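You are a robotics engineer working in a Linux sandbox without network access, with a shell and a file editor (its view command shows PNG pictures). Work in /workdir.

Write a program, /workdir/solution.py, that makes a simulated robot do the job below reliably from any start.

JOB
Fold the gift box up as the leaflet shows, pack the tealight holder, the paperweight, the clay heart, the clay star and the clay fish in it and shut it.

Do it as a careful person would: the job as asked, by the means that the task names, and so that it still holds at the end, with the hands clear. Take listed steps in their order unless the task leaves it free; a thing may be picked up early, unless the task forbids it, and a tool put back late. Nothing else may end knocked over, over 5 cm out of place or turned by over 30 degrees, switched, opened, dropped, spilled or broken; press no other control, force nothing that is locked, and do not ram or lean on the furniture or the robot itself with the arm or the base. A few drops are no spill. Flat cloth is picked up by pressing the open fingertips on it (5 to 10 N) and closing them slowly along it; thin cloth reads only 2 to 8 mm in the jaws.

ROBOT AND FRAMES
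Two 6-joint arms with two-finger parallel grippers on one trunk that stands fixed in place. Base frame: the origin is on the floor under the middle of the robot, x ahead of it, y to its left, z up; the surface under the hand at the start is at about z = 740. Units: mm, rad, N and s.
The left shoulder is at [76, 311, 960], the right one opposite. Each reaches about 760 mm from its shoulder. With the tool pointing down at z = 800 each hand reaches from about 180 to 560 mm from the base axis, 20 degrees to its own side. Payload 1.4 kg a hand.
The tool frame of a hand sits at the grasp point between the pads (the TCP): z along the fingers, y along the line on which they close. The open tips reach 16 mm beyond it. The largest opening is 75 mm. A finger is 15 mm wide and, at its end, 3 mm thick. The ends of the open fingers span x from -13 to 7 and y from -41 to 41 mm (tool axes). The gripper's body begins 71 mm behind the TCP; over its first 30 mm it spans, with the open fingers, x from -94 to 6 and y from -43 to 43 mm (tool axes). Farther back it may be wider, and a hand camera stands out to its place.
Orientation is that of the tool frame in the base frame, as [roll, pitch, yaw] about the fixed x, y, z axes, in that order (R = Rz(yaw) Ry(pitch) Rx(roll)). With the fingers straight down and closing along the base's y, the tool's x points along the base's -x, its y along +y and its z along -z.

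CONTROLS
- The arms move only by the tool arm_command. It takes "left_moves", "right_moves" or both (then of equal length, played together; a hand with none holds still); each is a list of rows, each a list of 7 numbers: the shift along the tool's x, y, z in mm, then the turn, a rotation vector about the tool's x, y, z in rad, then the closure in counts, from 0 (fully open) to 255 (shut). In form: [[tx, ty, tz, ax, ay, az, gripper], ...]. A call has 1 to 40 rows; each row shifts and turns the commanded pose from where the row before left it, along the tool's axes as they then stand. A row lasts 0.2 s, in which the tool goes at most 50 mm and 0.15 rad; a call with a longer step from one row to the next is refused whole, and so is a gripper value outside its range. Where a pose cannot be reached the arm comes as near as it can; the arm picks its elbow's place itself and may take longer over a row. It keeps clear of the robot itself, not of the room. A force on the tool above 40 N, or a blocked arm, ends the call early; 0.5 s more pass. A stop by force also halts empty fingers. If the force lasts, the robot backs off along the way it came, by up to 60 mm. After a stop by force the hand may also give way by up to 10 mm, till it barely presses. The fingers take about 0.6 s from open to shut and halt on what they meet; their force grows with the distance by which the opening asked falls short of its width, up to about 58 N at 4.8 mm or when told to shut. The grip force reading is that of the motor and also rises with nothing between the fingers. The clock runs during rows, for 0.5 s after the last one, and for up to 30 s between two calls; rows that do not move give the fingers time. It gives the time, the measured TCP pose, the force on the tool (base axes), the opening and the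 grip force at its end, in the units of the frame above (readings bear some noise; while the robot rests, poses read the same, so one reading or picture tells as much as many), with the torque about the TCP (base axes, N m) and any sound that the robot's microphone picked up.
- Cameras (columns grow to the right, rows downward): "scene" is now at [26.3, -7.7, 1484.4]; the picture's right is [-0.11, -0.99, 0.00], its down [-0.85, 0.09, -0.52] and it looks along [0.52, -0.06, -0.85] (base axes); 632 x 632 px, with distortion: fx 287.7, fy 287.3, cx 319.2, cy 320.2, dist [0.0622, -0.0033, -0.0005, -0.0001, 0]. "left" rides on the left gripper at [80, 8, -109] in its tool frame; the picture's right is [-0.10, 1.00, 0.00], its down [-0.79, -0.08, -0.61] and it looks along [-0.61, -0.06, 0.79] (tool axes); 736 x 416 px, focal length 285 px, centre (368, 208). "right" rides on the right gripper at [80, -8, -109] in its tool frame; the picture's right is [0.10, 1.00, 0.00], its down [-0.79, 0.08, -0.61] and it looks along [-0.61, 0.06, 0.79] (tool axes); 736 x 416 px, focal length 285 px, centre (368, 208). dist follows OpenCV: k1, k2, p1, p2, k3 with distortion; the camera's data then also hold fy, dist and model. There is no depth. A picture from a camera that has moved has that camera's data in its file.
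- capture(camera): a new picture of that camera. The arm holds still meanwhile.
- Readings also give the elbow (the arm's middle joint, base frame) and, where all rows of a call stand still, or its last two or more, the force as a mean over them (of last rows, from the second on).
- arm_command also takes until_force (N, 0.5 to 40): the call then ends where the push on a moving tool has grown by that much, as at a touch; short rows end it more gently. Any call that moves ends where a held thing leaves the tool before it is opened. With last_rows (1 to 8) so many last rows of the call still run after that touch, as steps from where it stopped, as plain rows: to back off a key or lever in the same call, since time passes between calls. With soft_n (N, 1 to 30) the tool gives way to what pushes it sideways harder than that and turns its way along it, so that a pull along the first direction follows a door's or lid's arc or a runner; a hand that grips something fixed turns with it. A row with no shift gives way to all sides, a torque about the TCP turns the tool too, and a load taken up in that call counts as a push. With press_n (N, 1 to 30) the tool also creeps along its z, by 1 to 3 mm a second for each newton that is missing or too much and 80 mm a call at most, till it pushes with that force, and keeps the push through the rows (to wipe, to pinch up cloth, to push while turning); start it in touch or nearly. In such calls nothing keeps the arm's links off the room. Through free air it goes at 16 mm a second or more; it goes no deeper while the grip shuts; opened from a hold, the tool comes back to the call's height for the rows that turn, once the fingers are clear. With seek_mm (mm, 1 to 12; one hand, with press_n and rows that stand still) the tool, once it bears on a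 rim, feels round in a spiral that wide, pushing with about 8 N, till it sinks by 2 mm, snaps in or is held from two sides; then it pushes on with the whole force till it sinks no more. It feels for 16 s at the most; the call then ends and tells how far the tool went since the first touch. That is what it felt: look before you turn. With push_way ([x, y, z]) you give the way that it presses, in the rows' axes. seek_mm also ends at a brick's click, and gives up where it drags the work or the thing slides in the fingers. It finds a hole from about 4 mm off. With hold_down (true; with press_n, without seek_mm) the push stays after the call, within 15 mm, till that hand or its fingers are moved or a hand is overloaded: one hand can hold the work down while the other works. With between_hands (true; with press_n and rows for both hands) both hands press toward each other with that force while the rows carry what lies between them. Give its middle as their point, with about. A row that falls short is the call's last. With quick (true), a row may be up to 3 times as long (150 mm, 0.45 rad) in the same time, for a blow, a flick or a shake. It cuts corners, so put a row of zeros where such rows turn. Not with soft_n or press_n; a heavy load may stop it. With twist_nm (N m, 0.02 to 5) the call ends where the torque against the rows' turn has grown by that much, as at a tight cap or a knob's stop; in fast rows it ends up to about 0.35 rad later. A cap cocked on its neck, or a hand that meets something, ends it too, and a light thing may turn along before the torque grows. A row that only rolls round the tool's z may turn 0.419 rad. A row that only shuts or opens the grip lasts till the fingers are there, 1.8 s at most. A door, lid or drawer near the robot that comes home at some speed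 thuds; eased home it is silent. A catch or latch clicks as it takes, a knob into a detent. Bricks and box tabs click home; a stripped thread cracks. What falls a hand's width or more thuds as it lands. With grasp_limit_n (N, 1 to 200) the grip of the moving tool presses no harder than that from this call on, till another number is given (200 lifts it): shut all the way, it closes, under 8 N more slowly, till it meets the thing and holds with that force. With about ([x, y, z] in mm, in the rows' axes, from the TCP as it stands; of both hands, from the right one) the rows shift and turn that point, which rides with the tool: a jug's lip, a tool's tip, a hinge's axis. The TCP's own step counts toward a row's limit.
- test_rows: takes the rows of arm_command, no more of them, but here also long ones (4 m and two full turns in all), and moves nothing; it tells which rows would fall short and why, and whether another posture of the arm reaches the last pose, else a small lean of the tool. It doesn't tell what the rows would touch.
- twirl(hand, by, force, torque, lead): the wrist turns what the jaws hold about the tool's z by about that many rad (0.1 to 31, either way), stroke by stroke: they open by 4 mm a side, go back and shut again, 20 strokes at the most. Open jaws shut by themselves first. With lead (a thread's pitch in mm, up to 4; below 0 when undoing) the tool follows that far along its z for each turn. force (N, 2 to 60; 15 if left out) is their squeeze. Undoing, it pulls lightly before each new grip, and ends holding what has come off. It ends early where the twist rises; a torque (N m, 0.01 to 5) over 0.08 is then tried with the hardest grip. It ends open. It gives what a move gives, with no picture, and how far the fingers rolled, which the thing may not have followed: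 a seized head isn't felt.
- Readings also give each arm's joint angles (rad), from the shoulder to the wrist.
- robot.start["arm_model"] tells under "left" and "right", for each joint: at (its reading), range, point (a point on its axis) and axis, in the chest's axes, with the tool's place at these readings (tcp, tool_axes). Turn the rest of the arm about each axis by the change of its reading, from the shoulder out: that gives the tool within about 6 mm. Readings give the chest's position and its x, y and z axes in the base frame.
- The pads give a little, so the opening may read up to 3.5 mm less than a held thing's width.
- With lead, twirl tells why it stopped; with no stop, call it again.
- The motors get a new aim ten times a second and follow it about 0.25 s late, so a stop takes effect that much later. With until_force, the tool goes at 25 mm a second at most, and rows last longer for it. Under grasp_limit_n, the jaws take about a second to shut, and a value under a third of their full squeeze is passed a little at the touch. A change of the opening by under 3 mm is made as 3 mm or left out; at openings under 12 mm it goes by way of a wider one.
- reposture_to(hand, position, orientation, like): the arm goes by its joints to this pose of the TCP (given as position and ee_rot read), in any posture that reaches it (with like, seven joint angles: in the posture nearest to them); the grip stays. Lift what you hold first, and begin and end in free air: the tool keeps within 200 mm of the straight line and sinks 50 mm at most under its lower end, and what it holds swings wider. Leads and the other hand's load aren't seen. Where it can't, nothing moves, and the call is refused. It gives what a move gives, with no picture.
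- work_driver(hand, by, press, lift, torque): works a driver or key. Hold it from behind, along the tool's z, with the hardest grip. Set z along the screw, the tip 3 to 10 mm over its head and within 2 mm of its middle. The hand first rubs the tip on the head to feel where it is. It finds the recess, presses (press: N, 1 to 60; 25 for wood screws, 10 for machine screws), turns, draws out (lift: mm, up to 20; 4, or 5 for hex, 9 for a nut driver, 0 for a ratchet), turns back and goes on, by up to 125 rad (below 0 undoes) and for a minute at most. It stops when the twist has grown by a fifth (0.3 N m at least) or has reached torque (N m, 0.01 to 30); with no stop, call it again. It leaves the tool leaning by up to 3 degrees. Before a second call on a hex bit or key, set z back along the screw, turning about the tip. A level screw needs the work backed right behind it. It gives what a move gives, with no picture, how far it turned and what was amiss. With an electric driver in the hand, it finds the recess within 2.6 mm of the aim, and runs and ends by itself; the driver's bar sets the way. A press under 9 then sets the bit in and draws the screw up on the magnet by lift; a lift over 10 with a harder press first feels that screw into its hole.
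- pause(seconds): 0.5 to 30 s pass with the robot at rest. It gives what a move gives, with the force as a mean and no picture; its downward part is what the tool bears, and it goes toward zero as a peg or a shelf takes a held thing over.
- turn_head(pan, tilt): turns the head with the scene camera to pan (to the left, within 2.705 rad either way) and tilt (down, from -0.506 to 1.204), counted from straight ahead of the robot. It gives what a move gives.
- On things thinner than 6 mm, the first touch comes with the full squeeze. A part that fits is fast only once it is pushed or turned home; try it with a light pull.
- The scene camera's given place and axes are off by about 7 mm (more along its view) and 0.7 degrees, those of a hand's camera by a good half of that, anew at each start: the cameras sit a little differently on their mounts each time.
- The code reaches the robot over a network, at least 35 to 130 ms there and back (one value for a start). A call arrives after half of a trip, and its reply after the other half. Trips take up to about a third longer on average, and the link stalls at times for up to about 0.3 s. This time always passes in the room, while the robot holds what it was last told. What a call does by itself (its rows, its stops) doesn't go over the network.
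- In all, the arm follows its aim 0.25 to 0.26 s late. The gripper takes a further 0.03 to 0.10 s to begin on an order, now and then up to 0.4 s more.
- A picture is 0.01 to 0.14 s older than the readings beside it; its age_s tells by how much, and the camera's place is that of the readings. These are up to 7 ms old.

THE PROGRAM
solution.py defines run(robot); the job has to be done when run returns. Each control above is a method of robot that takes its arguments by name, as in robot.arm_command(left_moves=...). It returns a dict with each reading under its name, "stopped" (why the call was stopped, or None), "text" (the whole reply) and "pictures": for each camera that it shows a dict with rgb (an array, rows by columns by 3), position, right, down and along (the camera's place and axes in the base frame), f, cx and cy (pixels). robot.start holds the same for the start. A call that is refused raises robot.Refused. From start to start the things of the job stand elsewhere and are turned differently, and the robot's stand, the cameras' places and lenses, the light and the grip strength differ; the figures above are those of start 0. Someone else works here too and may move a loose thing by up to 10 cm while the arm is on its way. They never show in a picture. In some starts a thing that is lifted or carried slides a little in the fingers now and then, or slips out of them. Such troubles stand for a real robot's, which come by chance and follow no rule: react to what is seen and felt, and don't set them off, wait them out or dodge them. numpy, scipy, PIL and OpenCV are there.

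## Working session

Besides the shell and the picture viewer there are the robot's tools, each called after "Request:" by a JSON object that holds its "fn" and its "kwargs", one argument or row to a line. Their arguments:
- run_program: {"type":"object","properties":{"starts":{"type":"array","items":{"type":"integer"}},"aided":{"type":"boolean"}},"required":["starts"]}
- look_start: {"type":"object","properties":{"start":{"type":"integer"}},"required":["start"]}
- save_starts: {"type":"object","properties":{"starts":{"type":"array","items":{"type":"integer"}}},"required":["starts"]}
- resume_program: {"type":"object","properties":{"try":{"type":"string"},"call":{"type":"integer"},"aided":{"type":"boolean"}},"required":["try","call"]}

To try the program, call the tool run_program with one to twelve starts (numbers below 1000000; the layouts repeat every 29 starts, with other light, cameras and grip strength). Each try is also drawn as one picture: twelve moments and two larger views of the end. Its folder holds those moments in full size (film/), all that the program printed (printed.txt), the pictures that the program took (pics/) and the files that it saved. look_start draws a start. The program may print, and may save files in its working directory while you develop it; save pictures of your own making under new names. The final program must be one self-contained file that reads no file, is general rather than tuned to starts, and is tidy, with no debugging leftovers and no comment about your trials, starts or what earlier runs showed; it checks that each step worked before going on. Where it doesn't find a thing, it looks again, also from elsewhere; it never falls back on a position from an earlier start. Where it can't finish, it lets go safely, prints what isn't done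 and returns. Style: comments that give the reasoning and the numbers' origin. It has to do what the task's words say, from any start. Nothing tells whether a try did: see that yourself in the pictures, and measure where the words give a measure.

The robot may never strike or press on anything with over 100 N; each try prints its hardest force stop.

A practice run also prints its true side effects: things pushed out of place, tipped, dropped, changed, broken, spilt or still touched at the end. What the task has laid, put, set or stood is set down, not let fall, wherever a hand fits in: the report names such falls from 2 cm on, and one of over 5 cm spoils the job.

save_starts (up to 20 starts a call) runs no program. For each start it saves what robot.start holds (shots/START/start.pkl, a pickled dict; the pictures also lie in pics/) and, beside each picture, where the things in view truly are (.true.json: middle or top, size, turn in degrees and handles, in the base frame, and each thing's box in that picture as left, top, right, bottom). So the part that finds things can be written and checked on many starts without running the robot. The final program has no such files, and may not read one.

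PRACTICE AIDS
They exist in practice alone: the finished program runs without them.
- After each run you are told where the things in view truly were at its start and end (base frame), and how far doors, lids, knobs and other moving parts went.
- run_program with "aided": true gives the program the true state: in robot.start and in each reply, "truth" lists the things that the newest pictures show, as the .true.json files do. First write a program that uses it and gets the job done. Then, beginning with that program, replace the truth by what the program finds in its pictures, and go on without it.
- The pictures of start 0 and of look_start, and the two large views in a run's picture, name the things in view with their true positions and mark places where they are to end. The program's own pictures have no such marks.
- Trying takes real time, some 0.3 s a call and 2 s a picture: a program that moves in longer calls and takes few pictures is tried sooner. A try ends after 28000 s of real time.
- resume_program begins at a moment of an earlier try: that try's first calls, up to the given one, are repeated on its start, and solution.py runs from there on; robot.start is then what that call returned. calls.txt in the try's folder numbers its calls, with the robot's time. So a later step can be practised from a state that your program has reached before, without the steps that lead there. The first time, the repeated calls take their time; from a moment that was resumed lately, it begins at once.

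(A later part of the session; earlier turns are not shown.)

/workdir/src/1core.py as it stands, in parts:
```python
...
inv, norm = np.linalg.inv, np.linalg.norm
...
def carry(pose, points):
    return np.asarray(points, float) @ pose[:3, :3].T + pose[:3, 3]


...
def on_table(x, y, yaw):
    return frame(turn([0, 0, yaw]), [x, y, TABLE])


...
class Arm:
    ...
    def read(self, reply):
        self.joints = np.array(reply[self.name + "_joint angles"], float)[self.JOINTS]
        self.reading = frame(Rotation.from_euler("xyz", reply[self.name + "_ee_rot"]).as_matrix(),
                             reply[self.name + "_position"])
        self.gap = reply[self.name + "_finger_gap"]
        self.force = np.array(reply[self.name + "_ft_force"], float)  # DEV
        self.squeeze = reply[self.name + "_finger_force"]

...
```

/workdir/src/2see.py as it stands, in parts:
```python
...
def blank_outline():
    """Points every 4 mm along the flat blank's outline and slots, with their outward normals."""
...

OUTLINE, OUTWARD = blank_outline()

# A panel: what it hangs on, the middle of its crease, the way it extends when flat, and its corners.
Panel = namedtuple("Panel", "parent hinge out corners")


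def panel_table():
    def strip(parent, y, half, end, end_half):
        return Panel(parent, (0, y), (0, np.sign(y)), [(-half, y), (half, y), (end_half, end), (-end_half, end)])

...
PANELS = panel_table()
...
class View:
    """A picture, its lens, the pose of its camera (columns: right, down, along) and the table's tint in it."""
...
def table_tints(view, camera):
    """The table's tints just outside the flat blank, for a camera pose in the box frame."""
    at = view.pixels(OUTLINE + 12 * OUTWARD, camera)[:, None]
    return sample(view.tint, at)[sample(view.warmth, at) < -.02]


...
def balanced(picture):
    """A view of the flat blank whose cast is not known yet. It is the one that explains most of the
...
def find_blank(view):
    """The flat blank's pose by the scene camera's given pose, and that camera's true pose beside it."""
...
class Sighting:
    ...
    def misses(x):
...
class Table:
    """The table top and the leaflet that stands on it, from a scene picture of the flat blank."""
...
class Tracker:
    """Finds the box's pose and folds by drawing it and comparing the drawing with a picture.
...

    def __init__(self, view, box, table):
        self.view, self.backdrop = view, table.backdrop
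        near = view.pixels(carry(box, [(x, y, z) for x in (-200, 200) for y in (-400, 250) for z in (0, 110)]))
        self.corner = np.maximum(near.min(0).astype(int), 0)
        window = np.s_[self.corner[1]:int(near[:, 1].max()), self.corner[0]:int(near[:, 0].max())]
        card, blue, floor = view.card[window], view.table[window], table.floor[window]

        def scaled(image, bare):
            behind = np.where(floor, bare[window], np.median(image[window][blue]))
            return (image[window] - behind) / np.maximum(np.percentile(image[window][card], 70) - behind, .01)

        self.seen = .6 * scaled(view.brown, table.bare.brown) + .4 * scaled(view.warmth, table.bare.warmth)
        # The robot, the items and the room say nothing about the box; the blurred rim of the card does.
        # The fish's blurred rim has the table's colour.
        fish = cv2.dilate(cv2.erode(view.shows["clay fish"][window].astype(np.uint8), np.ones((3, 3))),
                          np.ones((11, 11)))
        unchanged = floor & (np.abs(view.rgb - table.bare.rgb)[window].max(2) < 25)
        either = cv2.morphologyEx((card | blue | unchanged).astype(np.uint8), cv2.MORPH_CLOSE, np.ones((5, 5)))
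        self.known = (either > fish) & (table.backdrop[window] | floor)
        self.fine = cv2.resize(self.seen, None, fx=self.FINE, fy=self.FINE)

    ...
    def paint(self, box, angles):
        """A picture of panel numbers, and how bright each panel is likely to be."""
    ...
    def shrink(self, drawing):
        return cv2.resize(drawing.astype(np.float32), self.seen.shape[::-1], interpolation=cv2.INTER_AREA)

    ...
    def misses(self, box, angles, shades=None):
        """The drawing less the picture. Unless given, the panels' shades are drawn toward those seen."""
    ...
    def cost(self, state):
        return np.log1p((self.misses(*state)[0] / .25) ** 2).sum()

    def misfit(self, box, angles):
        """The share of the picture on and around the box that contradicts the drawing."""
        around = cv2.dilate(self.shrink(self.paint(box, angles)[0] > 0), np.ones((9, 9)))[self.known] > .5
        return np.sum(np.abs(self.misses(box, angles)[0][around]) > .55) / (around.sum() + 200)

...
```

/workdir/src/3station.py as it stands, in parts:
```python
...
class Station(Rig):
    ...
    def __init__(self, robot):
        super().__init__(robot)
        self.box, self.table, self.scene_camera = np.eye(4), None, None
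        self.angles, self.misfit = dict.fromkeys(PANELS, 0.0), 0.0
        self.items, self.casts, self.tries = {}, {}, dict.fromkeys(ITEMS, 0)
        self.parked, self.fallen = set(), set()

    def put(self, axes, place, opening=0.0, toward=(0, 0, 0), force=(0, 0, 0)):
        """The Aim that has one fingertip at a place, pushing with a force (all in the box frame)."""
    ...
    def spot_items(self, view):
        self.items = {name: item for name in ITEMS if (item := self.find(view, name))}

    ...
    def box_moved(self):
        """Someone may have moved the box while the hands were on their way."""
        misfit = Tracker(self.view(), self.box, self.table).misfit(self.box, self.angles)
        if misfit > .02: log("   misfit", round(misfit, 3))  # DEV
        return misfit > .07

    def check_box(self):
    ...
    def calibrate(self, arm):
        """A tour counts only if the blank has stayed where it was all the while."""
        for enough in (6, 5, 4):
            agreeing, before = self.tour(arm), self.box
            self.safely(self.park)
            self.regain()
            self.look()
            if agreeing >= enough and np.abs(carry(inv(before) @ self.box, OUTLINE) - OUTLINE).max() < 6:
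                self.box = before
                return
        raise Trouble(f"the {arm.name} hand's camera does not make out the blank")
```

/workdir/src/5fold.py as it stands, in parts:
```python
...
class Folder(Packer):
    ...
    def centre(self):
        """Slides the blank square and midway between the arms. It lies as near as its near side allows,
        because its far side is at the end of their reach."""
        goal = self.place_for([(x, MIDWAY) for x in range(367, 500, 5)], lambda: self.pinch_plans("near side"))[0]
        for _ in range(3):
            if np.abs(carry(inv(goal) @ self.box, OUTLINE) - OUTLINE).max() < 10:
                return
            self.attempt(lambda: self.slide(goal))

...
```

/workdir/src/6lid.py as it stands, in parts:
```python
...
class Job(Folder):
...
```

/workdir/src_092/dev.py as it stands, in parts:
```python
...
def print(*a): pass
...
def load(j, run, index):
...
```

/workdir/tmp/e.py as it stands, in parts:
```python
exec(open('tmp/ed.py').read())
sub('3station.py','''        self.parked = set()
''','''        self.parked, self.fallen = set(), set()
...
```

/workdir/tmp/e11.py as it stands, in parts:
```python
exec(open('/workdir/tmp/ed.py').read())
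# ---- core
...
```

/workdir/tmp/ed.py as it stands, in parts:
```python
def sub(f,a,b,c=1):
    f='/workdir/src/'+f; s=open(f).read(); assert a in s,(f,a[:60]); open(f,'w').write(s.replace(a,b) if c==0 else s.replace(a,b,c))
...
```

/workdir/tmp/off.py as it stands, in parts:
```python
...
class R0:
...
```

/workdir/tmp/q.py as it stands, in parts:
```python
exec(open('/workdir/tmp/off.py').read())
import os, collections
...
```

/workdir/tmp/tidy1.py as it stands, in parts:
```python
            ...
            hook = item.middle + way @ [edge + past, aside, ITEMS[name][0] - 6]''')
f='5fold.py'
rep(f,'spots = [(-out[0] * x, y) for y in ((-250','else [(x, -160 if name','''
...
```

View /workdir/runs/097_start700/film.png

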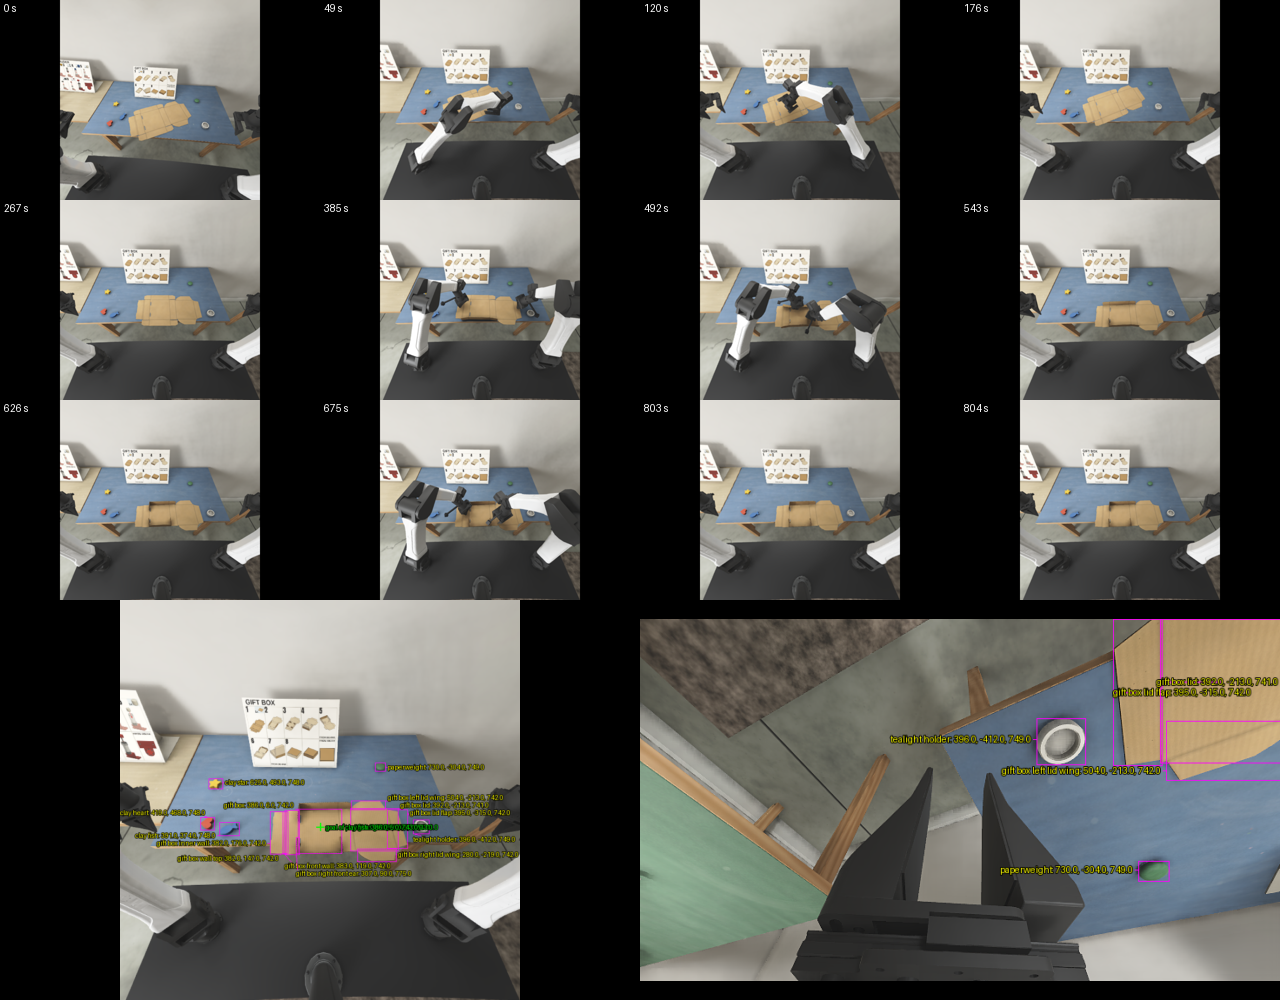

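```bash
cd /workdir; for s in 700 710; do ls runs/097_start$s; ls runs/097_start$s/pics | grep png | tr '\n' ' '; echo; done; for d in runs/097*; do echo $d; cat $d/printed.txt; done; cat src/dev.py; cat tmp/off.py; cat dev/mont.py
```

```text
calls.txt
film
film.png
pics
printed.txt
solution.py
000_left.png 000_right.png 000_scene.png 003_scene.png 008_left.png 012_left.png 016_left.png 020_left.png 024_left.png 028_left.png 032_left.png 036_left.png 040_left.png 044_left.png 047_scene.png 051_right.png 055_right.png 059_right.png 063_right.png 067_right.png 071_right.png 076_right.png 080_right.png 083_right.png 087_right.png 091_scene.png 092_scene.png 096_left.png 107_scene.png 110_right.png 121_scene.png 124_scene.png 136_scene.png 138_scene.png 149_scene.png 151_scene.png 161_scene.png 163_scene.png 192_scene.png 194_scene.png 204_scene.png 206_scene.png 215_scene.png 217_scene.png 242_scene.png 244_scene.png 253_scene.png 255_scene.png 264_scene.png 266_scene.png 275_scene.png 277_scene.png 286_scene.png 288_scene.png 296_scene.png 298_scene.png 306_scene.png 308_scene.png 317_scene.png 
calls.txt
film
film.png
pics
printed.txt
solution.py
000_left.png 000_right.png 000_scene.png 003_scene.png 007_left.png 011_left.png 015_left.png 018_left.png 022_left.png 026_left.png 030_left.png 035_left.png 039_left.png 043_left.png 046_scene.png 050_right.png 054_right.png 058_right.png 061_right.png 065_right.png 069_right.png 073_right.png 076_right.png 080_right.png 085_right.png 088_scene.png 089_scene.png 092_scene.png 104_scene.png 107_scene.png 118_scene.png 120_scene.png 149_scene.png 151_scene.png 162_scene.png 164_scene.png 173_scene.png 175_scene.png 201_scene.png 203_scene.png 212_scene.png 214_scene.png 223_scene.png 225_scene.png 234_scene.png 236_scene.png 246_scene.png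 248_scene.png 257_scene.png 259_scene.png 269_scene.png 271_scene.png 281_scene.png 283_scene.png 297_scene.png 299_scene.png 320_scene.png 322_scene.png 330_scene.png 332_scene.png 368_scene.png 370_scene.png 378_scene.png 380_scene.png 386_scene.png 388_scene.png 396_scene.png 398_scene.png 404_scene.png 406_scene.png 414_scene.png 416_scene.png 422_scene.png 424_scene.png 432_scene.png 434_scene.png 440_scene.png 442_scene.png 450_scene.png 452_scene.png 458_scene.png 
runs/097_start700
Gave up: could not fold the near back ear in. Not done: fold the near back ear in; fold the far back ear in; roll the front wall; fold the far wing up; fold the near wing up; fold the flap up; pack the clay fish; pack the tealight holder; pack the paperweight; pack the clay heart; pack the clay star; check the packing; shut the box.
runs/097_start701
The box is folded, packed and shut.
runs/097_start702
The box is folded, packed and shut.
runs/097_start703
The box is folded, packed and shut.
runs/097_start704
The box is folded, packed and shut.
runs/097_start705
The box is folded, packed and shut.
runs/097_start706
The box is folded, packed and shut.
runs/097_start707
The box is folded, packed and shut.
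runs/097_start708
The box is folded, packed and shut.
runs/097_start709
The box is folded, packed and shut.
runs/097_start710
Trouble: the box is no longer where it was
Trouble: the box is no longer where it was
Trouble: the box is no longer where it was
Trouble: the box is no longer where it was
Trouble: the box is no longer where it was
Gave up: could not fold the far wing up. Not done: fold the far wing up; fold the near wing up; fold the flap up; pack the clay fish; pack the tealight holder; pack the paperweight; pack the clay heart; pack the clay star; check the packing; shut the box.
runs/097_start711
The box is folded, packed and shut.


import pickle, glob, os, builtins, time, traceback
np.set_printoptions(precision=1, suppress=True, linewidth=170)
LOG = []
def log(*a):
    with open('out.txt', 'a') as f: builtins.print(*a, file=f)
LONG = {'right side': 'near side', 'left side': 'far side', 'right front ear': 'near front ear', 'left front ear': 'far front ear', 'right back ear': 'near back ear', 'left back ear': 'far back ear', 'front wall': 'front', 'wall top': 'top', 'inner wall': 'inner', 'back wall': 'back', 'lid': 'lid', 'lid flap': 'flap', 'right lid wing': 'near wing', 'left lid wing': 'far wing'}
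def print(*a): pass
def ab(n): return ''.join(w[0] for w in n.split()) if ' ' in n else n
def th_of(reply): return {t['name']: t for t in reply.get('truth', [])}
def ang(reply): return {LONG[k[9:]]: t['now'] for k, t in th_of(reply).items() if 'now' in t}
def keep(j, camera, reply):
    j.shot = reply
    LOG.append((camera, dict(box=j.box, angles=dict(j.angles), cam=j.scene_camera, state={a.name: (a.pose @ a.mount) for a in j.arms.values()}), reply))
def true_box(j, reply):
    b = th_of(reply).get('gift box')
    if not b: return ''
    if not hasattr(j, 'off'): j.off = j.box[:2, 3] - b['centre'][:2]
    return f"err {j.box[:2, 3] - j.off - b['centre'][:2]} {(np.degrees(yaw_of(j.box)) - b['yaw']) % 360 - 180:.1f}" + (f" tilt {b['tilt']}" if b['tilt'] else '')
def true_item(j, name):
    t = th_of(j.shot).get(name)
    return t and hasattr(j, 'off') and f"err {j.items[name].middle[:2] - j.off - t['centre'][:2]}"
def seen(j, loose, misfit):
    A = ang(j.shot)
    log(f" look {j.reply['time']:.0f} box {j.box[:2, 3]} {np.degrees(yaw_of(j.box)):.1f}", true_box(j, j.shot), f"fit {misfit:.3f}", *[f"{ab(n)}={j.angles[n]:.0f}({A.get(n, '')})" for n in loose], 'no:' + ','.join(n[-5:] for n in ITEMS if n not in j.items) if len(j.items) < 5 else '')
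def changes(j):
    A = ang(j.reply); old = getattr(j, 'last_ang', {}); j.last_ang = {**old, **A}
    return ' '.join(f"{ab(n)}={v}" for n, v in A.items() if abs(v - old.get(n, 0)) > 1.5)
def note(j, what, arm, aim, extra=None, tilt=False):
    A = ang(j.reply); old = getattr(j, 'last_ang', {}); j.last_ang = {**old, **A}
    miss = arm.miss(aim) @ j.box[:3, :3]
    if what == 'hover' and norm(miss) < 6: return
    log(f"    {what} {arm.name[0]} miss {miss}", '' if extra is None else f"x {extra @ j.box[:3, :3]}", f"gap {arm.gap} {arm.squeeze}", f"tilt {np.degrees(turn_of(aim.pose[:3, :3] @ arm.pose[:3, :3].T)) @ j.box[:3, :3]}" if tilt else '', *[f"{ab(n)}={v}" for n, v in A.items() if abs(v - old.get(n, 0)) > 1.5], true_box(j, j.reply) if what in ('tuck', 'dwelt', 'met', 'pushed', 'home') else '', f"y {j.box[1, 3]:.0f}" if what in ('tuck', 'home') else '', reach_of(j) if what in ('tuck', 'met') and j.angles['back'] > 20 else '')
def reach_of(j):
    A = j.last_ang; p, on, inn = underside('flap', 0, back=A['back'], lid=A['lid'], flap=A['flap']); d = carry(inv(j.box) @ j.left.pose, tip_of(j.left.pose[:3, :3], j.box[:3, 1], j.left.gap)) - p
    return f"r {d @ on:.0f} in {d @ inn:.1f}"
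class Counting:
    def __init__(s, robot): s.r = robot; s.n = 0; s.start = robot.start; s.Refused = robot.Refused
    def __getattr__(s, k):
        f = getattr(s.r, k)
        def g(*a, **kw):
            s.n += 1; return f(*a, **kw)
        return g
def mark(j, index):
    d = {k: v for k, v in j.__dict__.items() if k not in ('robot', 'reply', 'shot', 'left', 'right', 'arms', 'parked', 'table', 'items')}
    d.update(items={n: tuple(i) for n, i in j.items.items()}, arms={n: a.__dict__ for n, a in j.arms.items()}, parked=[a.name for a in j.parked], table=j.table and {**j.table.__dict__, 'bare': j.table.bare.__dict__}, calls=j.robot.n)
    pickle.dump(d, open(f'state_{index}.pkl', 'wb'))
def load(j, run, index):
    d = pickle.load(open(glob.glob(f'/workdir/runs/{run}*/state_{index}.pkl')[0], 'rb'))
    for n, a in d.pop('arms').items(): j.arms[n].__dict__.update(a)
    j.items = {n: Item(*i) for n, i in d.pop('items').items()}
    j.parked = {j.arms[n] for n in d.pop('parked')}; j.table = Table.__new__(Table); j.table.__dict__.update(d.pop('table')); j.robot.n = d.pop('calls'); j.__dict__.update(d)
    if 'bare' in j.table.__dict__: v = View.__new__(View); v.__dict__.update(j.table.bare); j.table.bare = v
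    elif index > 0:
        folder = glob.glob(f'/workdir/runs/{run}*/')[0]
        j.table = Table(View(pickle.load(open(folder + 'log.pkl', 'rb'))[0][2]['pictures']['scene'], j.scene_camera, j.casts['scene']), pickle.load(open(folder + 'state_1.pkl', 'rb'))['box'])
def run(robot):
    j = Job(Counting(robot)); steps = j.steps(); t0 = time.time()
    if FROM:
        hits = [d for d in glob.glob(f'/workdir/runs/{FROM[0]}*') for m in re.finditer(rf'== {FROM[1]} .*call \d+, (\d+) s', open(d + '/out.txt').read()) if abs(int(m[1]) - robot.start['time']) < 4]
        log('from', hits); load(j, os.path.basename(hits[0]), FROM[1])
    try:
        for index, (name, step) in list(enumerate(steps))[FROM[1] if FROM else 0:UPTO]:
            mark(j, index); log(f"== {index} {name} (call {j.robot.n}, {j.reply['time']:.0f} s, real {time.time() - t0:.0f}, near {getattr(j, 'nearest', 0):.0f})"); j.nearest = 999
            step()
        mark(j, index + 1); log(f"== DONE call {j.robot.n} real {time.time() - t0:.0f}")
    except Exception as e:
        log('== FAILED', repr(e) if isinstance(e, Trouble) else traceback.format_exc()[-900:])
    pickle.dump(LOG, open('log.pkl', 'wb'))
"""helpers: a Job rebuilt offline from a state file"""
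import pickle, glob, sys
src = ''.join(open(f).read() for f in sorted(glob.glob('/workdir/src/[1-6]*.py'))) + open('/workdir/src/dev.py').read().replace('def print(*a): pass','')
exec(compile(src,'sol','exec'))
def log(*a): print(*a)
class R0:
    class Refused(Exception): pass
    def __init__(s): s.start=pickle.load(open(sorted(glob.glob('/workdir/shots/*/start.pkl'))[0],'rb')); s.n=0
def job(run,index):
    j=Job(R0()); load(j,run,index); return j
def lead(arm,aim):
    q=arm.solve(aim.pose,None,aim.push)[0]; w=arm.wound(q,aim.push)-q; sh=norm(arm.lasting(aim).push)/(norm(aim.push)+1e-9); a,b=arm.chain(q)[0],arm.chain(q+w)[0]
    return f"dist {norm(a[:3,3]-b[:3,3]):.0f} ang {norm(turn_of(inv(a)@b)):.2f} share {sh:.2f} lead {np.round(w*100)} q {np.round(q*10)}"
"""mont.py RUN cols scale idx.. [crop x0,y0,x1,y1]: montage of logged pictures -> tmp/m.png ; no idx lists them"""
import sys, pickle, glob, cv2, numpy as np
L = pickle.load(open(glob.glob(f'/workdir/runs/{sys.argv[1]}*/log.pkl')[0], 'rb'))
if len(sys.argv) == 2:
    print(' '.join(f"{i}:{c[0]}{d.get('t', '')}" for i, (c, d, r) in enumerate(L))); sys.exit()
cols, sc = int(sys.argv[2]), float(sys.argv[3]); crop = [a for a in sys.argv[4:] if ',' in a]
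T = []
for i in [int(a) for a in sys.argv[4:] if ',' not in a]:
    c, d, r = L[i]; im = r['pictures'][c]['rgb']
    if c == 'scene': x0, y0, x1, y1 = map(int, crop[0].split(',')) if crop else (190, 190, 490, 410); im = im[y0:y1, x0:x1]
    im = cv2.resize(im, None, fx=sc * 300 / im.shape[1], fy=sc * 300 / im.shape[1], interpolation=cv2.INTER_CUBIC).copy()
    cv2.putText(im, str(i), (4, 16), 0, .6, (255, 255, 0), 2); T.append(im)
h = max(t.shape[0] for t in T); T = [np.pad(t, ((0, h - t.shape[0]), (0, 0), (0, 0))) for t in T]
while len(T) % cols: T.append(T[0] * 0)
cv2.imwrite('/workdir/tmp/m.png', np.vstack([np.hstack(T[i:i + cols]) for i in range(0, len(T), cols)])[..., ::-1])
```

```bash
cd /workdir; cat runs/097_start700/pics/003_scene.json; echo; sed -n '1,6p' runs/097_start700/calls.txt | cut -c1-200; cat > tmp/mp.py <<'E'
"""mp.py RUNDIR cols scale x0,y0,x1,y1 idx.. : montage of a run's pics"""
import sys, cv2, numpy as np, glob
d=glob.glob(f'/workdir/runs/{sys.argv[1]}*')[0]; cols,sc=int(sys.argv[2]),float(sys.argv[3]); x0,y0,x1,y1=map(int,sys.argv[4].split(','))
T=[]
for i in sys.argv[5:]:
    im=cv2.imread(f'{d}/pics/{int(i):03d}_scene.png')[y0:y1,x0:x1]; im=cv2.resize(im,None,fx=sc,fy=sc,interpolation=cv2.INTER_CUBIC); cv2.putText(im,i,(4,16),0,.6,(0,255,255),2); T.append(im)
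while len(T)%cols: T.append(T[0]*0)
cv2.imwrite('/workdir/tmp/m.png',np.vstack([np.hstack(T[i:i+cols]) for i in range(0,len(T),cols)]))
E
python tmp/mp.py 097_start700 2 2.6 220,290,470,430 192 242 253 264 275 317
```

```text
{"position": [28.1, -0.0, 1485.9], "right": [0.0002, -1.0, 0.0], "down": [-0.8415, -0.0001, -0.5402], "along": [0.5402, 0.0001, -0.8415], "f": 310.7, "cx": 319.2, "cy": 320.2, "fy": 310.3, "dist": [0.0622, -0.0033, -0.0005, -0.0001, 0], "model": "radial", "age_s": 0.106}
1 2.7 s arm_command
2 3.9 s turn_head
3 4.1 s capture
4 10.7 s arm_command
5 11.8 s pause
6 12.9 s pause
```

View /workdir/tmp/m.png

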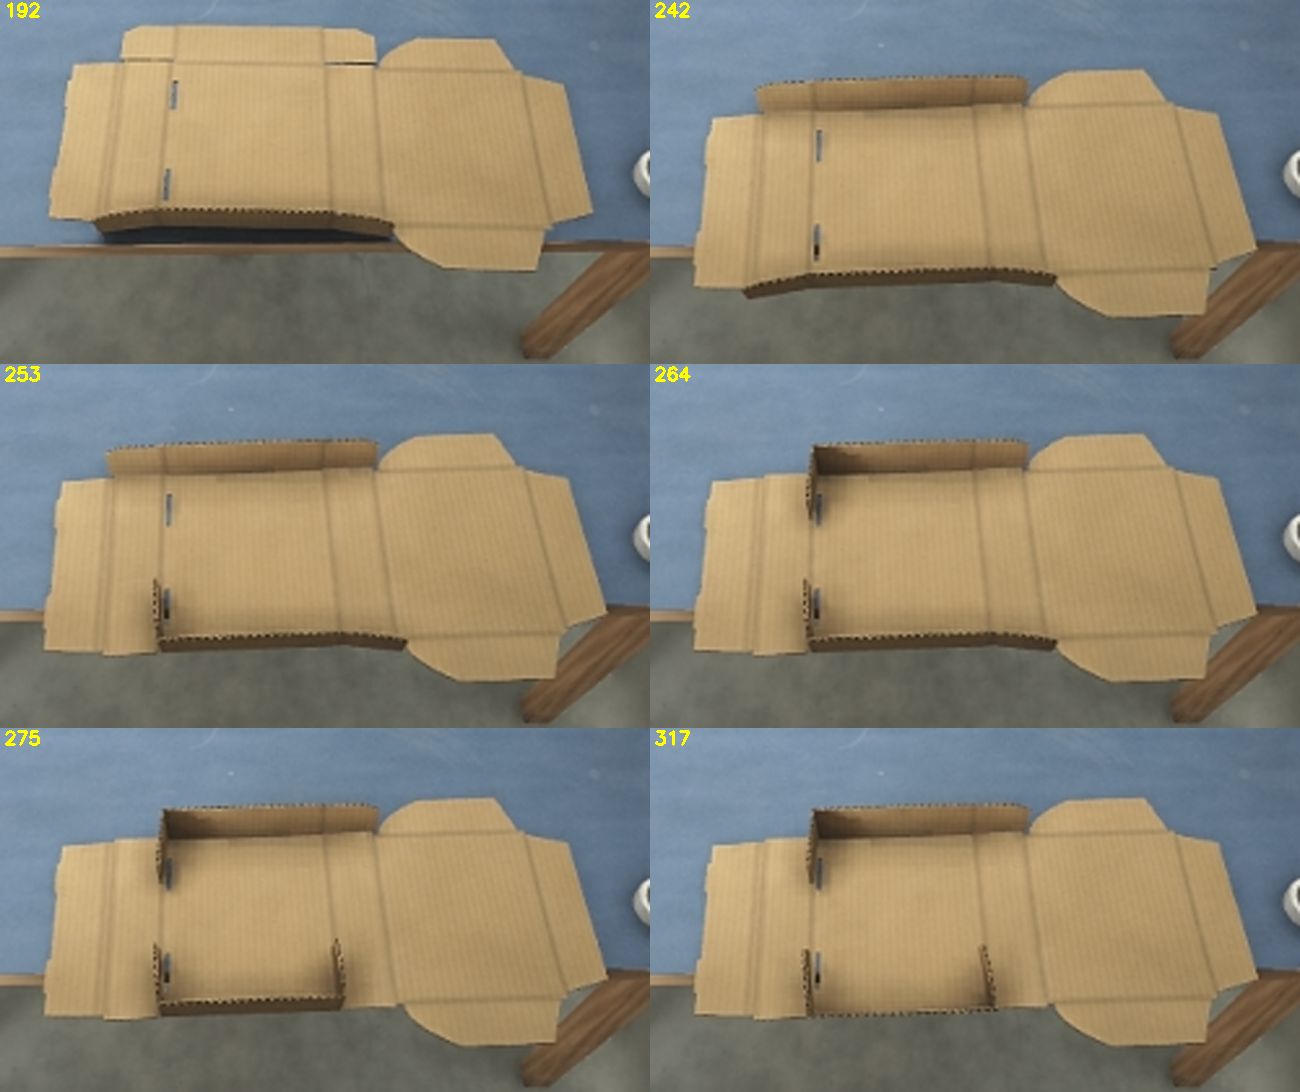

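```bash
cd /workdir; cat > tmp/rp.py <<'E'
"""replay helpers for unaided runs: pictures from pics/"""
exec(open('/workdir/tmp/off.py').read())
import json
def pic(run,i,cam='scene'):
    d=glob.glob(f'/workdir/runs/{run}*')[0]; p=json.load(open(f'{d}/pics/{i:03d}_{cam}.json')); p['rgb']=cv2.imread(f'{d}/pics/{i:03d}_{cam}.png')[...,::-1].copy(); return p
def surveyed(run):
    j=Job(R0()); view=balanced(pic(run,3)); j.box,j.scene_camera=find_blank(view)
    j.casts['scene']=np.median(table_tints(view,inv(j.box)@j.scene_camera),0)
    view=View(view.picture,j.scene_camera,j.casts['scene']); j.table=Table(view,j.box); j.spot_items(view)
    j.park=lambda *a:None; j.shot={}; j.run=run
    return j
def look(j,i,guesses=({},),box=None):
    j.picture=lambda c:pic(j.run,i)
    if box: j.box=on_table(box[0],box[1],np.radians(box[2]))
    j.reply={'time':i}; j.look(guesses)
def moved(j,i):
    j.picture=lambda c:pic(j.run,i); m=Tracker(j.view(),j.box,j.table).misfit(j.box,j.angles); print(' check',i,round(m,3))
def draw(j,i,name='/workdir/tmp/m.png',sc=3,angles=None):
    j.picture=lambda c:pic(j.run,i); t=Tracker(j.view(),j.box,j.table); A={**j.angles,**(angles or {})}
    labels,likely=t.paint(j.box,A); m,sh=t.misses(j.box,A); d=cv2.GaussianBlur(t.shrink(sh.astype(np.float32)[labels]),(0,0),.95)
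    g=lambda a:np.repeat(np.clip(a*200+20,0,255)[...,None],3,2)
    seen=g(t.seen); seen[~t.known]*=[1,.3,.3]
    diff=g(.5+(d-t.seen)*t.known)
    h,w=t.seen.shape; c=t.corner; rgb=pic(j.run,i)['rgb'][c[1]:c[1]+h,c[0]:c[0]+w,::-1]
    im=np.vstack([np.hstack([rgb,seen]),np.hstack([g(d),diff])]).astype(np.uint8)
    cv2.imwrite(name,cv2.resize(im,None,fx=sc,fy=sc,interpolation=cv2.INTER_NEAREST))
def up(n): return [{n:a} for a in range(0,111,5)]
def ear(j,e): s=PANELS[e].parent; return [{e:a,s:j.angles[s]} for a in range(-15,111,5)]
def edge(n): return [dict.fromkeys(("top","inner") if n=="top" else (n,),a) for a in (0,4,8,16,26,40)]
E
cat > tmp/a700.py <<'E'
exec(open('/workdir/tmp/rp.py').read())
j=surveyed('097_start700')
for i in (47,91,92,107,121,136,149): look(j,i)
look(j,161,edge('near side')); look(j,192,up('near side')); look(j,204); look(j,215,edge('far side')); look(j,242,up('far side'))
look(j,253,ear(j,'near front ear')); look(j,264,ear(j,'far front ear'))
pickle.dump((j.box,j.angles),open('/workdir/tmp/s700.pkl','wb'))
look(j,275,ear(j,'near back ear')); draw(j,275,sc=2)
t=Tracker(j.view(),j.box,j.table)
print([ (a,round(t.cost((j.box,{**j.angles,'near back ear':a})))) for a in range(-15,111,5)])
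for i in (286,296,306,317): look(j,i,ear(j,'near back ear'))
E
python tmp/a700.py
```

```text
 look 47 box [466. 123.] 24.2  fit 0.000 
 look 91 box [466. 123.] 24.2  fit 0.000 
 look 92 box [466. 123.] 24.2  fit 0.000 
 look 107 box [466. 123.] 24.2  fit 0.000 
 look 121 box [466. 123.] 24.2  fit 0.000 
 look 136 box [435.2  13. ] 1.3  fit 0.000 
 look 149 box [429.9  11.3] 0.3  fit 0.000 
 look 161 box [430.6  11.9] -0.2  fit 0.000 ns=14() 
 look 192 box [432.1  12.8] -0.9  fit 0.000 ns=82() 
 look 204 box [374.3   9.4] 0.2  fit 0.000 
 look 215 box [374.9   9.6] 0.5  fit 0.000 fs=7() 
 look 242 box [374.6  11.9] 2.5  fit 0.000 fs=85() 
 look 253 box [374.5  11.9] 2.4  fit 0.000 nfe=98() ns=83() 
 look 264 box [374.5  11.8] 2.3  fit 0.000 ffe=91() fs=84() 
 look 275 box [374.1  11.5] 2.4  fit 0.000 nbe=31() ns=84() 
[(-15, 1667), (-10, 1657), (-5, 1630), (0, 1619), (5, 1635), (10, 1630), (15, 1620), (20, 1605), (25, 1594), (30, 1591), (35, 1594), (40, 1602), (45, 1606), (50, 1609), (55, 1609), (60, 1610), (65, 1611), (70, 1613), (75, 1614), (80, 1613), (85, 1606), (90, 1599), (95, 1605), (100, 1618), (105, 1626), (110, 1633)]
 look 286 box [374.3  11.6] 2.4  fit 0.000 nbe=31() ns=82() 
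 look 296 box [374.1  11.4] 2.4  fit 0.000 nbe=33() ns=80() 
 look 306 box [374.1  11.3] 2.4  fit 0.000 nbe=33() ns=80() 
 look 317 box [374.1  11.2] 2.4  fit 0.000 nbe=34() ns=79() 
```

View /workdir/tmp/m.png

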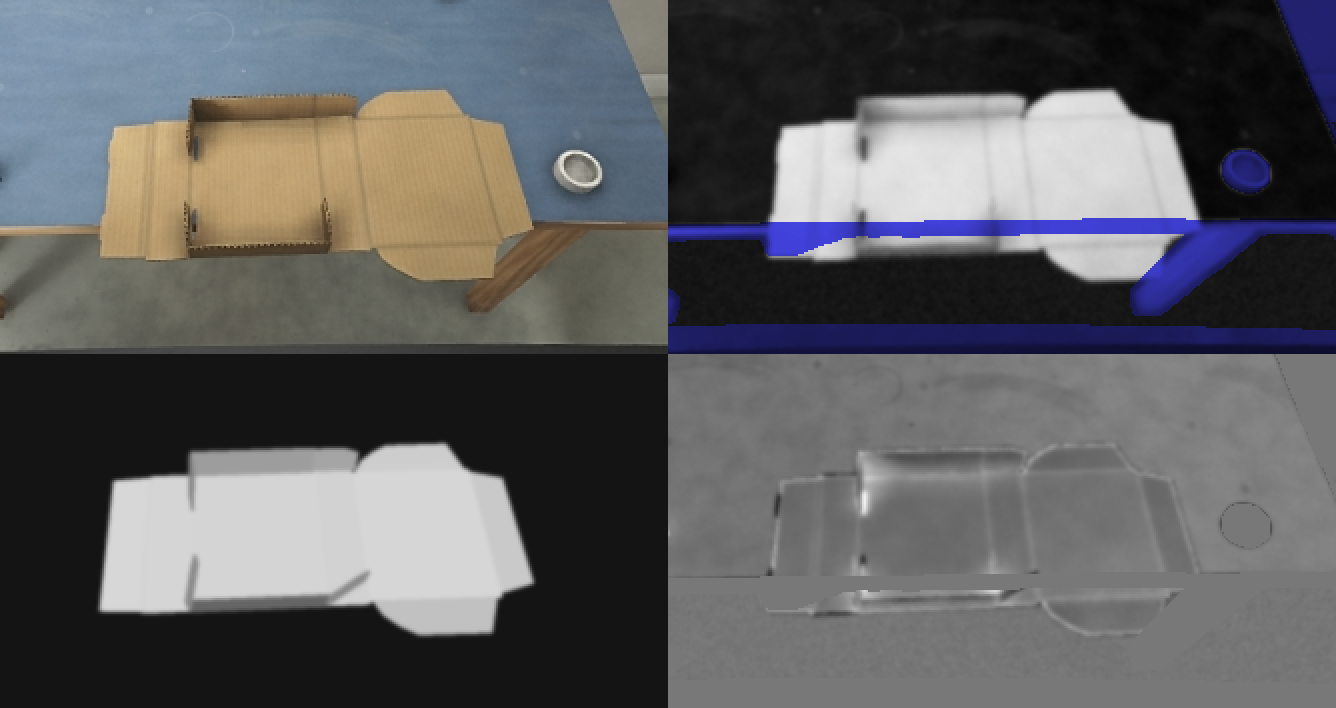

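```bash
cd /workdir; python tmp/mp.py 097_start710 2 2.6 220,270,470,410 368 370 378 380 386 388 396 398 | cat; cat > tmp/a710.py <<'E'
exec(open('/workdir/tmp/rp.py').read())
j=surveyed('097_start710')
for i in (46,89,104): look(j,i)
look(j,118,edge('near side')); look(j,149,up('near side')); look(j,162); look(j,173,edge('far side')); look(j,201,up('far side'))
look(j,212,ear(j,'near front ear')); look(j,223,ear(j,'far front ear')); look(j,234,ear(j,'near back ear')); look(j,246,ear(j,'far back ear'))
loose = [{"front": front, "top": top, "inner": inner}
                 for front in (0, 12, 24, 36, 50, 62) for top in (0, 20, 35, 50, 65, 80, 95)
                 for inner in (10, 45)[:1 + (top > 60)]] + [{"front": 89.5, "top": 88, "inner": 91}]
for i in (257,269,281,297,320,330,368): look(j,i,loose)
j.angles.update({name: 89.6 for name in PANELS if "side" in name or "front" in name}, top=88, inner=91)
pickle.dump((j.box,j.angles),open('/workdir/tmp/s710.pkl','wb'))
moved(j,370); look(j,378,edge('far wing')); moved(j,380); look(j,386,up('far wing')); moved(j,388); look(j,396,edge('far wing')); moved(j,398); look(j,404,up('far wing')); moved(j,406)
draw(j,398,'/workdir/tmp/m2.png',sc=2)
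E
python tmp/a710.py
```

```text
 look 46 box [472.2  56.3] 10.8  fit 0.000 
 look 89 box [472.2  56.3] 10.8  fit 0.000 
 look 104 box [427.1  13.2] 1.0  fit 0.000 
 look 118 box [427.5  13.5] 0.7  fit 0.000 ns=14() 
 look 149 box [428.6  14.1] -0.0  fit 0.000 ns=82() 
 look 162 box [403.   11.9] 0.6  fit 0.000 
 look 173 box [403.3  12.1] 0.9  fit 0.000 fs=8() 
 look 201 box [400.6  14.2] 3.0  fit 0.000 fs=83() 
 look 212 box [400.6  14.2] 3.0  fit 0.000 nfe=100() ns=83() 
 look 223 box [400.4  14. ] 2.9  fit 0.000 ffe=91() fs=83() 
 look 234 box [399.8  14. ] 2.8  fit 0.000 nbe=90() ns=84() 
 look 246 box [371.1  11.4] 1.2  fit 0.000 fbe=-1() fs=84() 
 look 257 box [370.6  11.4] 1.2  fit 0.000 front=0() top=-2() inner=4() 
 look 269 box [371.   11.9] 1.1  fit 0.000 front=1() top=-4() inner=5() 
 look 281 box [371.5  12.1] 1.0  fit 0.000 front=2() top=-3() inner=13() 
 look 297 box [371.5  11.1] 1.0  fit 0.000 front=2() top=30() inner=3() 
 look 320 box [371.6  11.2] 0.9  fit 0.000 front=3() top=86() inner=1() 
 look 330 box [371.2  13. ] 1.4  fit 0.000 front=28() top=75() inner=11() 
 look 368 box [371.2  13. ] 1.4  fit 0.000 front=90() top=80() inner=81() 
 check 370 0.027
 look 378 box [371.5  12.4] 1.4  fit 0.000 fw=6() 
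 check 380 0.08
 look 386 box [371.5  12.4] 1.4  fit 0.000 fw=7() 
 check 388 0.026
 look 396 box [371.9  12.1] 1.1  fit 0.000 fw=11() 
 check 398 0.078
 look 404 box [371.9  12.1] 1.1  fit 0.000 fw=11() 
 check 406 0.025
```

View /workdir/tmp/m.png

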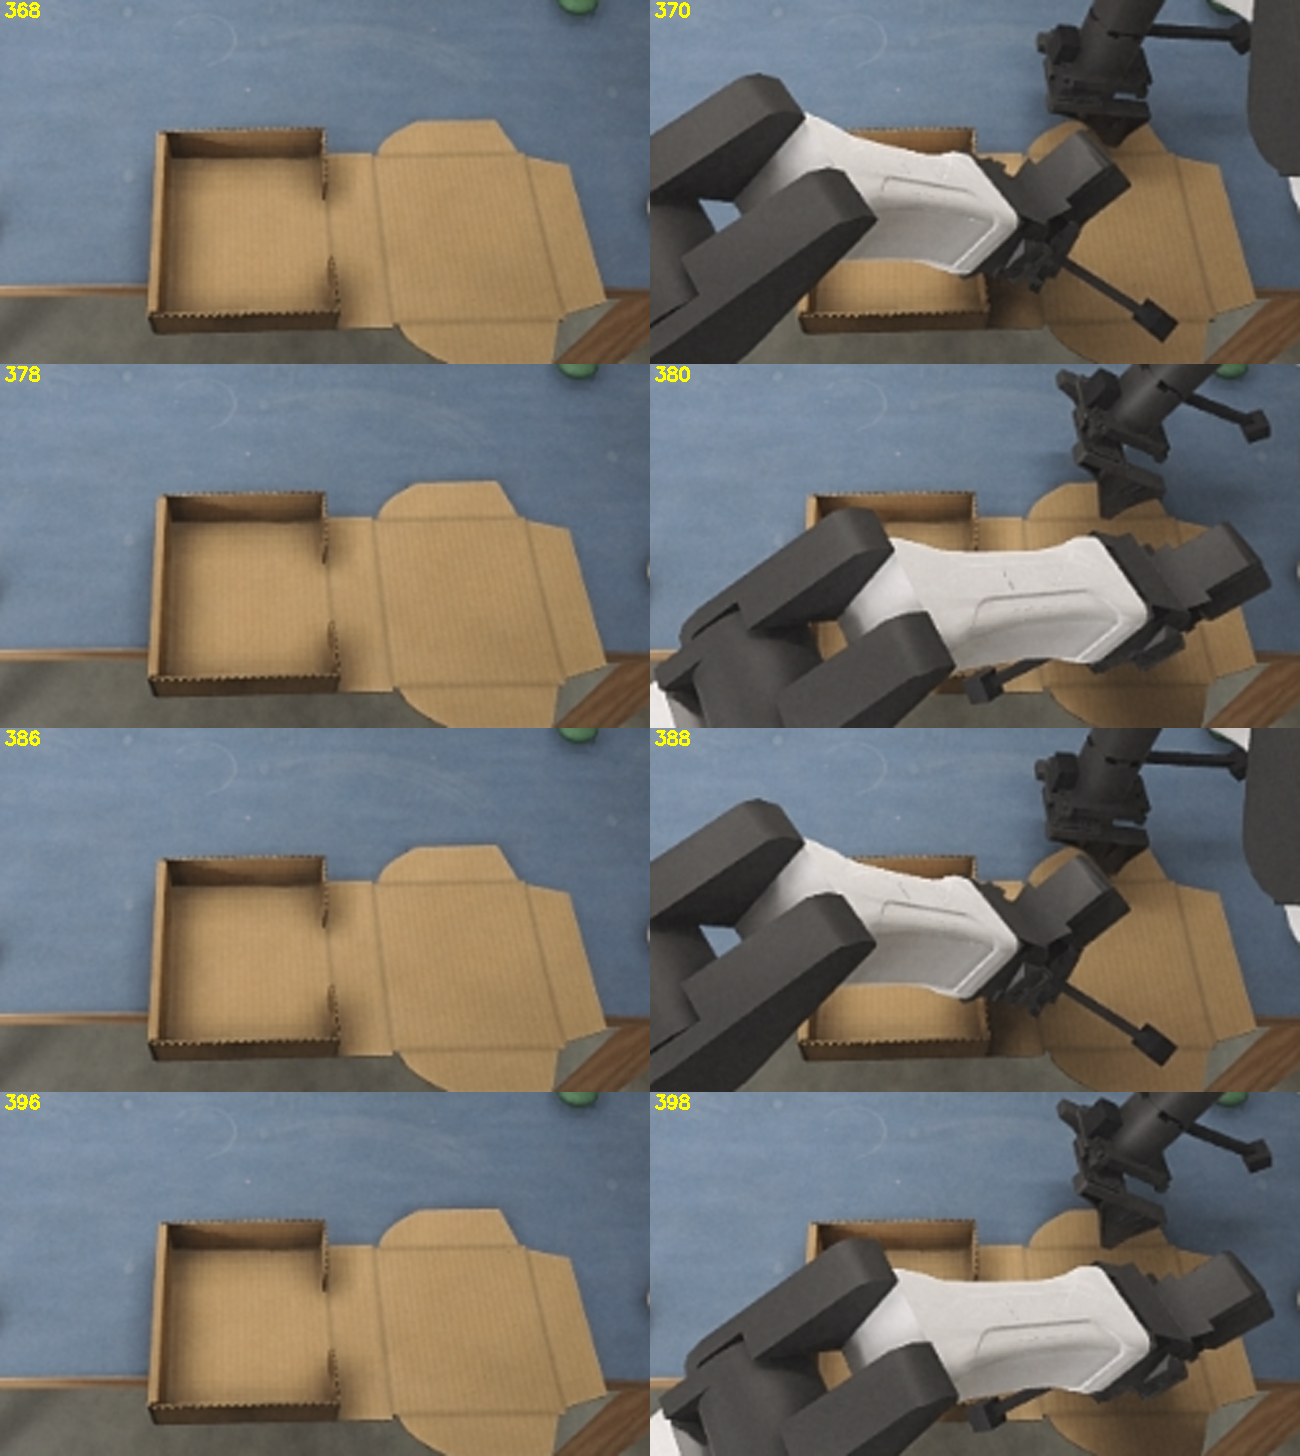

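View /workdir/tmp/m2.png

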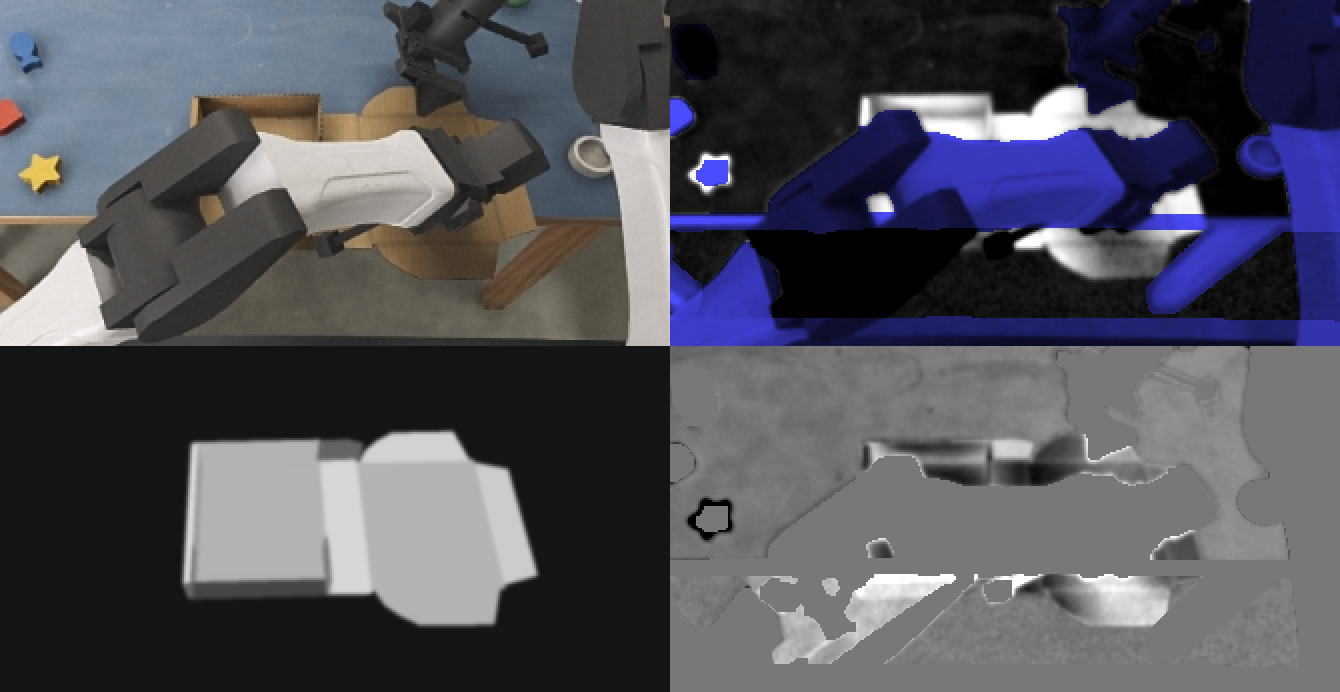

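```bash
cd /workdir; cp -r src src_097; cat tmp/ed.py; python - <<'E'
exec(open('/workdir/tmp/ed.py').read())
sub('2see.py','''    def __init__(self, view, box, table):
        self.view, self.backdrop''','''    def __init__(self, view, box, table, hands_aside=True):
        self.view, self.backdrop''')
sub('2see.py','''        unchanged = floor & (np.abs(view.rgb - table.bare.rgb)[window].max(2) < 25)
        either = cv2.morphologyEx((card | blue | unchanged).astype(np.uint8), cv2.MORPH_CLOSE, np.ones((5, 5)))
        self.known = (either > fish) & (table.backdrop[window] | floor)
''','''        # The floor is told by being unchanged, but a black arm before it may look just the same.
        unchanged = floor & (np.abs(view.rgb - table.bare.rgb)[window].max(2) < 25) & hands_aside
        either = cv2.morphologyEx((card | blue | unchanged).astype(np.uint8), cv2.MORPH_CLOSE, np.ones((5, 5)))
        # Card that shows on both sides of the table's wooden edge covers that edge, too.
        plain = table.backdrop[window] | floor
        across = cv2.morphologyEx((card & plain).astype(np.uint8), cv2.MORPH_CLOSE, np.ones((15, 1))) > 0
        self.known = (either > fish) & (plain | across)
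''')
sub('3station.py','''        self.parked, self.fallen = set(), set()
''','''        self.parked, self.fallen = set(), set()
        self.alarm = self.box, 0.0      # where the box was thought to be, and the misfit, when it last seemed moved
''')
sub('3station.py','''        misfit = Tracker(self.view(), self.box, self.table).misfit(self.box, self.angles)
        if misfit > .02: log("   misfit", round(misfit, 3))  # DEV
        return misfit > .07
''','''        misfit = Tracker(self.view(), self.box, self.table, hands_aside=False).misfit(self.box, self.angles)
        if misfit > .02: log("   misfit", round(misfit, 3))  # DEV
        # If the look after an alarm has found the box in its old place, so much misfit comes from the arms.
        if misfit < max(.07, 1.3 * self.alarm[1] * (shift_between(self.alarm[0], self.box) < 6)):
            return False
        self.alarm = self.box, misfit
        return True
''')
sub('3station.py','np.abs(carry(inv(before) @ self.box, OUTLINE) - OUTLINE).max() < 6','shift_between(before, self.box) < 6')
sub('5fold.py','np.abs(carry(inv(goal) @ self.box, OUTLINE) - OUTLINE).max() < 10','shift_between(goal, self.box) < 10')
sub('2see.py','''OUTLINE, OUTWARD = blank_outline()

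''','''OUTLINE, OUTWARD = blank_outline()


def shift_between(a, b):
    """How far the blank's outline moves from one pose to another."""
    return np.abs(carry(inv(a) @ b, OUTLINE) - OUTLINE).max()


''')
E
sed -i 's/m=Tracker(j.view(),j.box,j.table).misfit/m=Tracker(j.view(),j.box,j.table,False).misfit/' tmp/rp.py
cat > tmp/b.py <<'E'
exec(open('/workdir/tmp/rp.py').read())
j=surveyed('097_start700'); j.box,j.angles=pickle.load(open('/workdir/tmp/s700.pkl','rb'))
look(j,275,ear(j,'near back ear')); draw(j,275,sc=2)
t=Tracker(j.view(),j.box,j.table)
print([ (a,round(t.cost((j.box,{**j.angles,'near back ear':a})))) for a in range(-15,111,5)])
for i in (286,296,306,317): look(j,i,ear(j,'near back ear'))
j=surveyed('097_start710'); j.box,j.angles=pickle.load(open('/workdir/tmp/s710.pkl','rb')); j.angles['far back ear']=90
for i in (370,380,388,398,406): moved(j,i)
E
python tmp/b.py
```

```text
def sub(f,a,b,c=1):
    f='/workdir/src/'+f; s=open(f).read(); assert a in s,(f,a[:60]); open(f,'w').write(s.replace(a,b) if c==0 else s.replace(a,b,c))
def span(f,a,b,new):
    f='/workdir/src/'+f; s=open(f).read(); i=s.index(a); k=s.index(b,i) if b else len(s); open(f,'w').write(s[:i]+new+s[k:])
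 look 275 box [374.1  11.5] 2.4  fit 0.000 nbe=91() ns=84() 
[(-15, 1817), (-10, 1807), (-5, 1781), (0, 1770), (5, 1786), (10, 1784), (15, 1784), (20, 1781), (25, 1778), (30, 1773), (35, 1770), (40, 1766), (45, 1754), (50, 1753), (55, 1751), (60, 1751), (65, 1750), (70, 1748), (75, 1745), (80, 1738), (85, 1725), (90, 1715), (95, 1719), (100, 1730), (105, 1740), (110, 1748)]
 look 286 box [374.3  11.5] 2.4  fit 0.000 nbe=94() ns=81() 
 look 296 box [374.1  11.3] 2.4  fit 0.000 nbe=93() ns=79() 
 look 306 box [374.1  11.3] 2.4  fit 0.000 nbe=93() ns=78() 
 look 317 box [374.1  11.1] 2.4  fit 0.000 nbe=94() ns=77() 
 check 370 0.03
 check 380 0.039
 check 388 0.028
 check 398 0.038
 check 406 0.028
```

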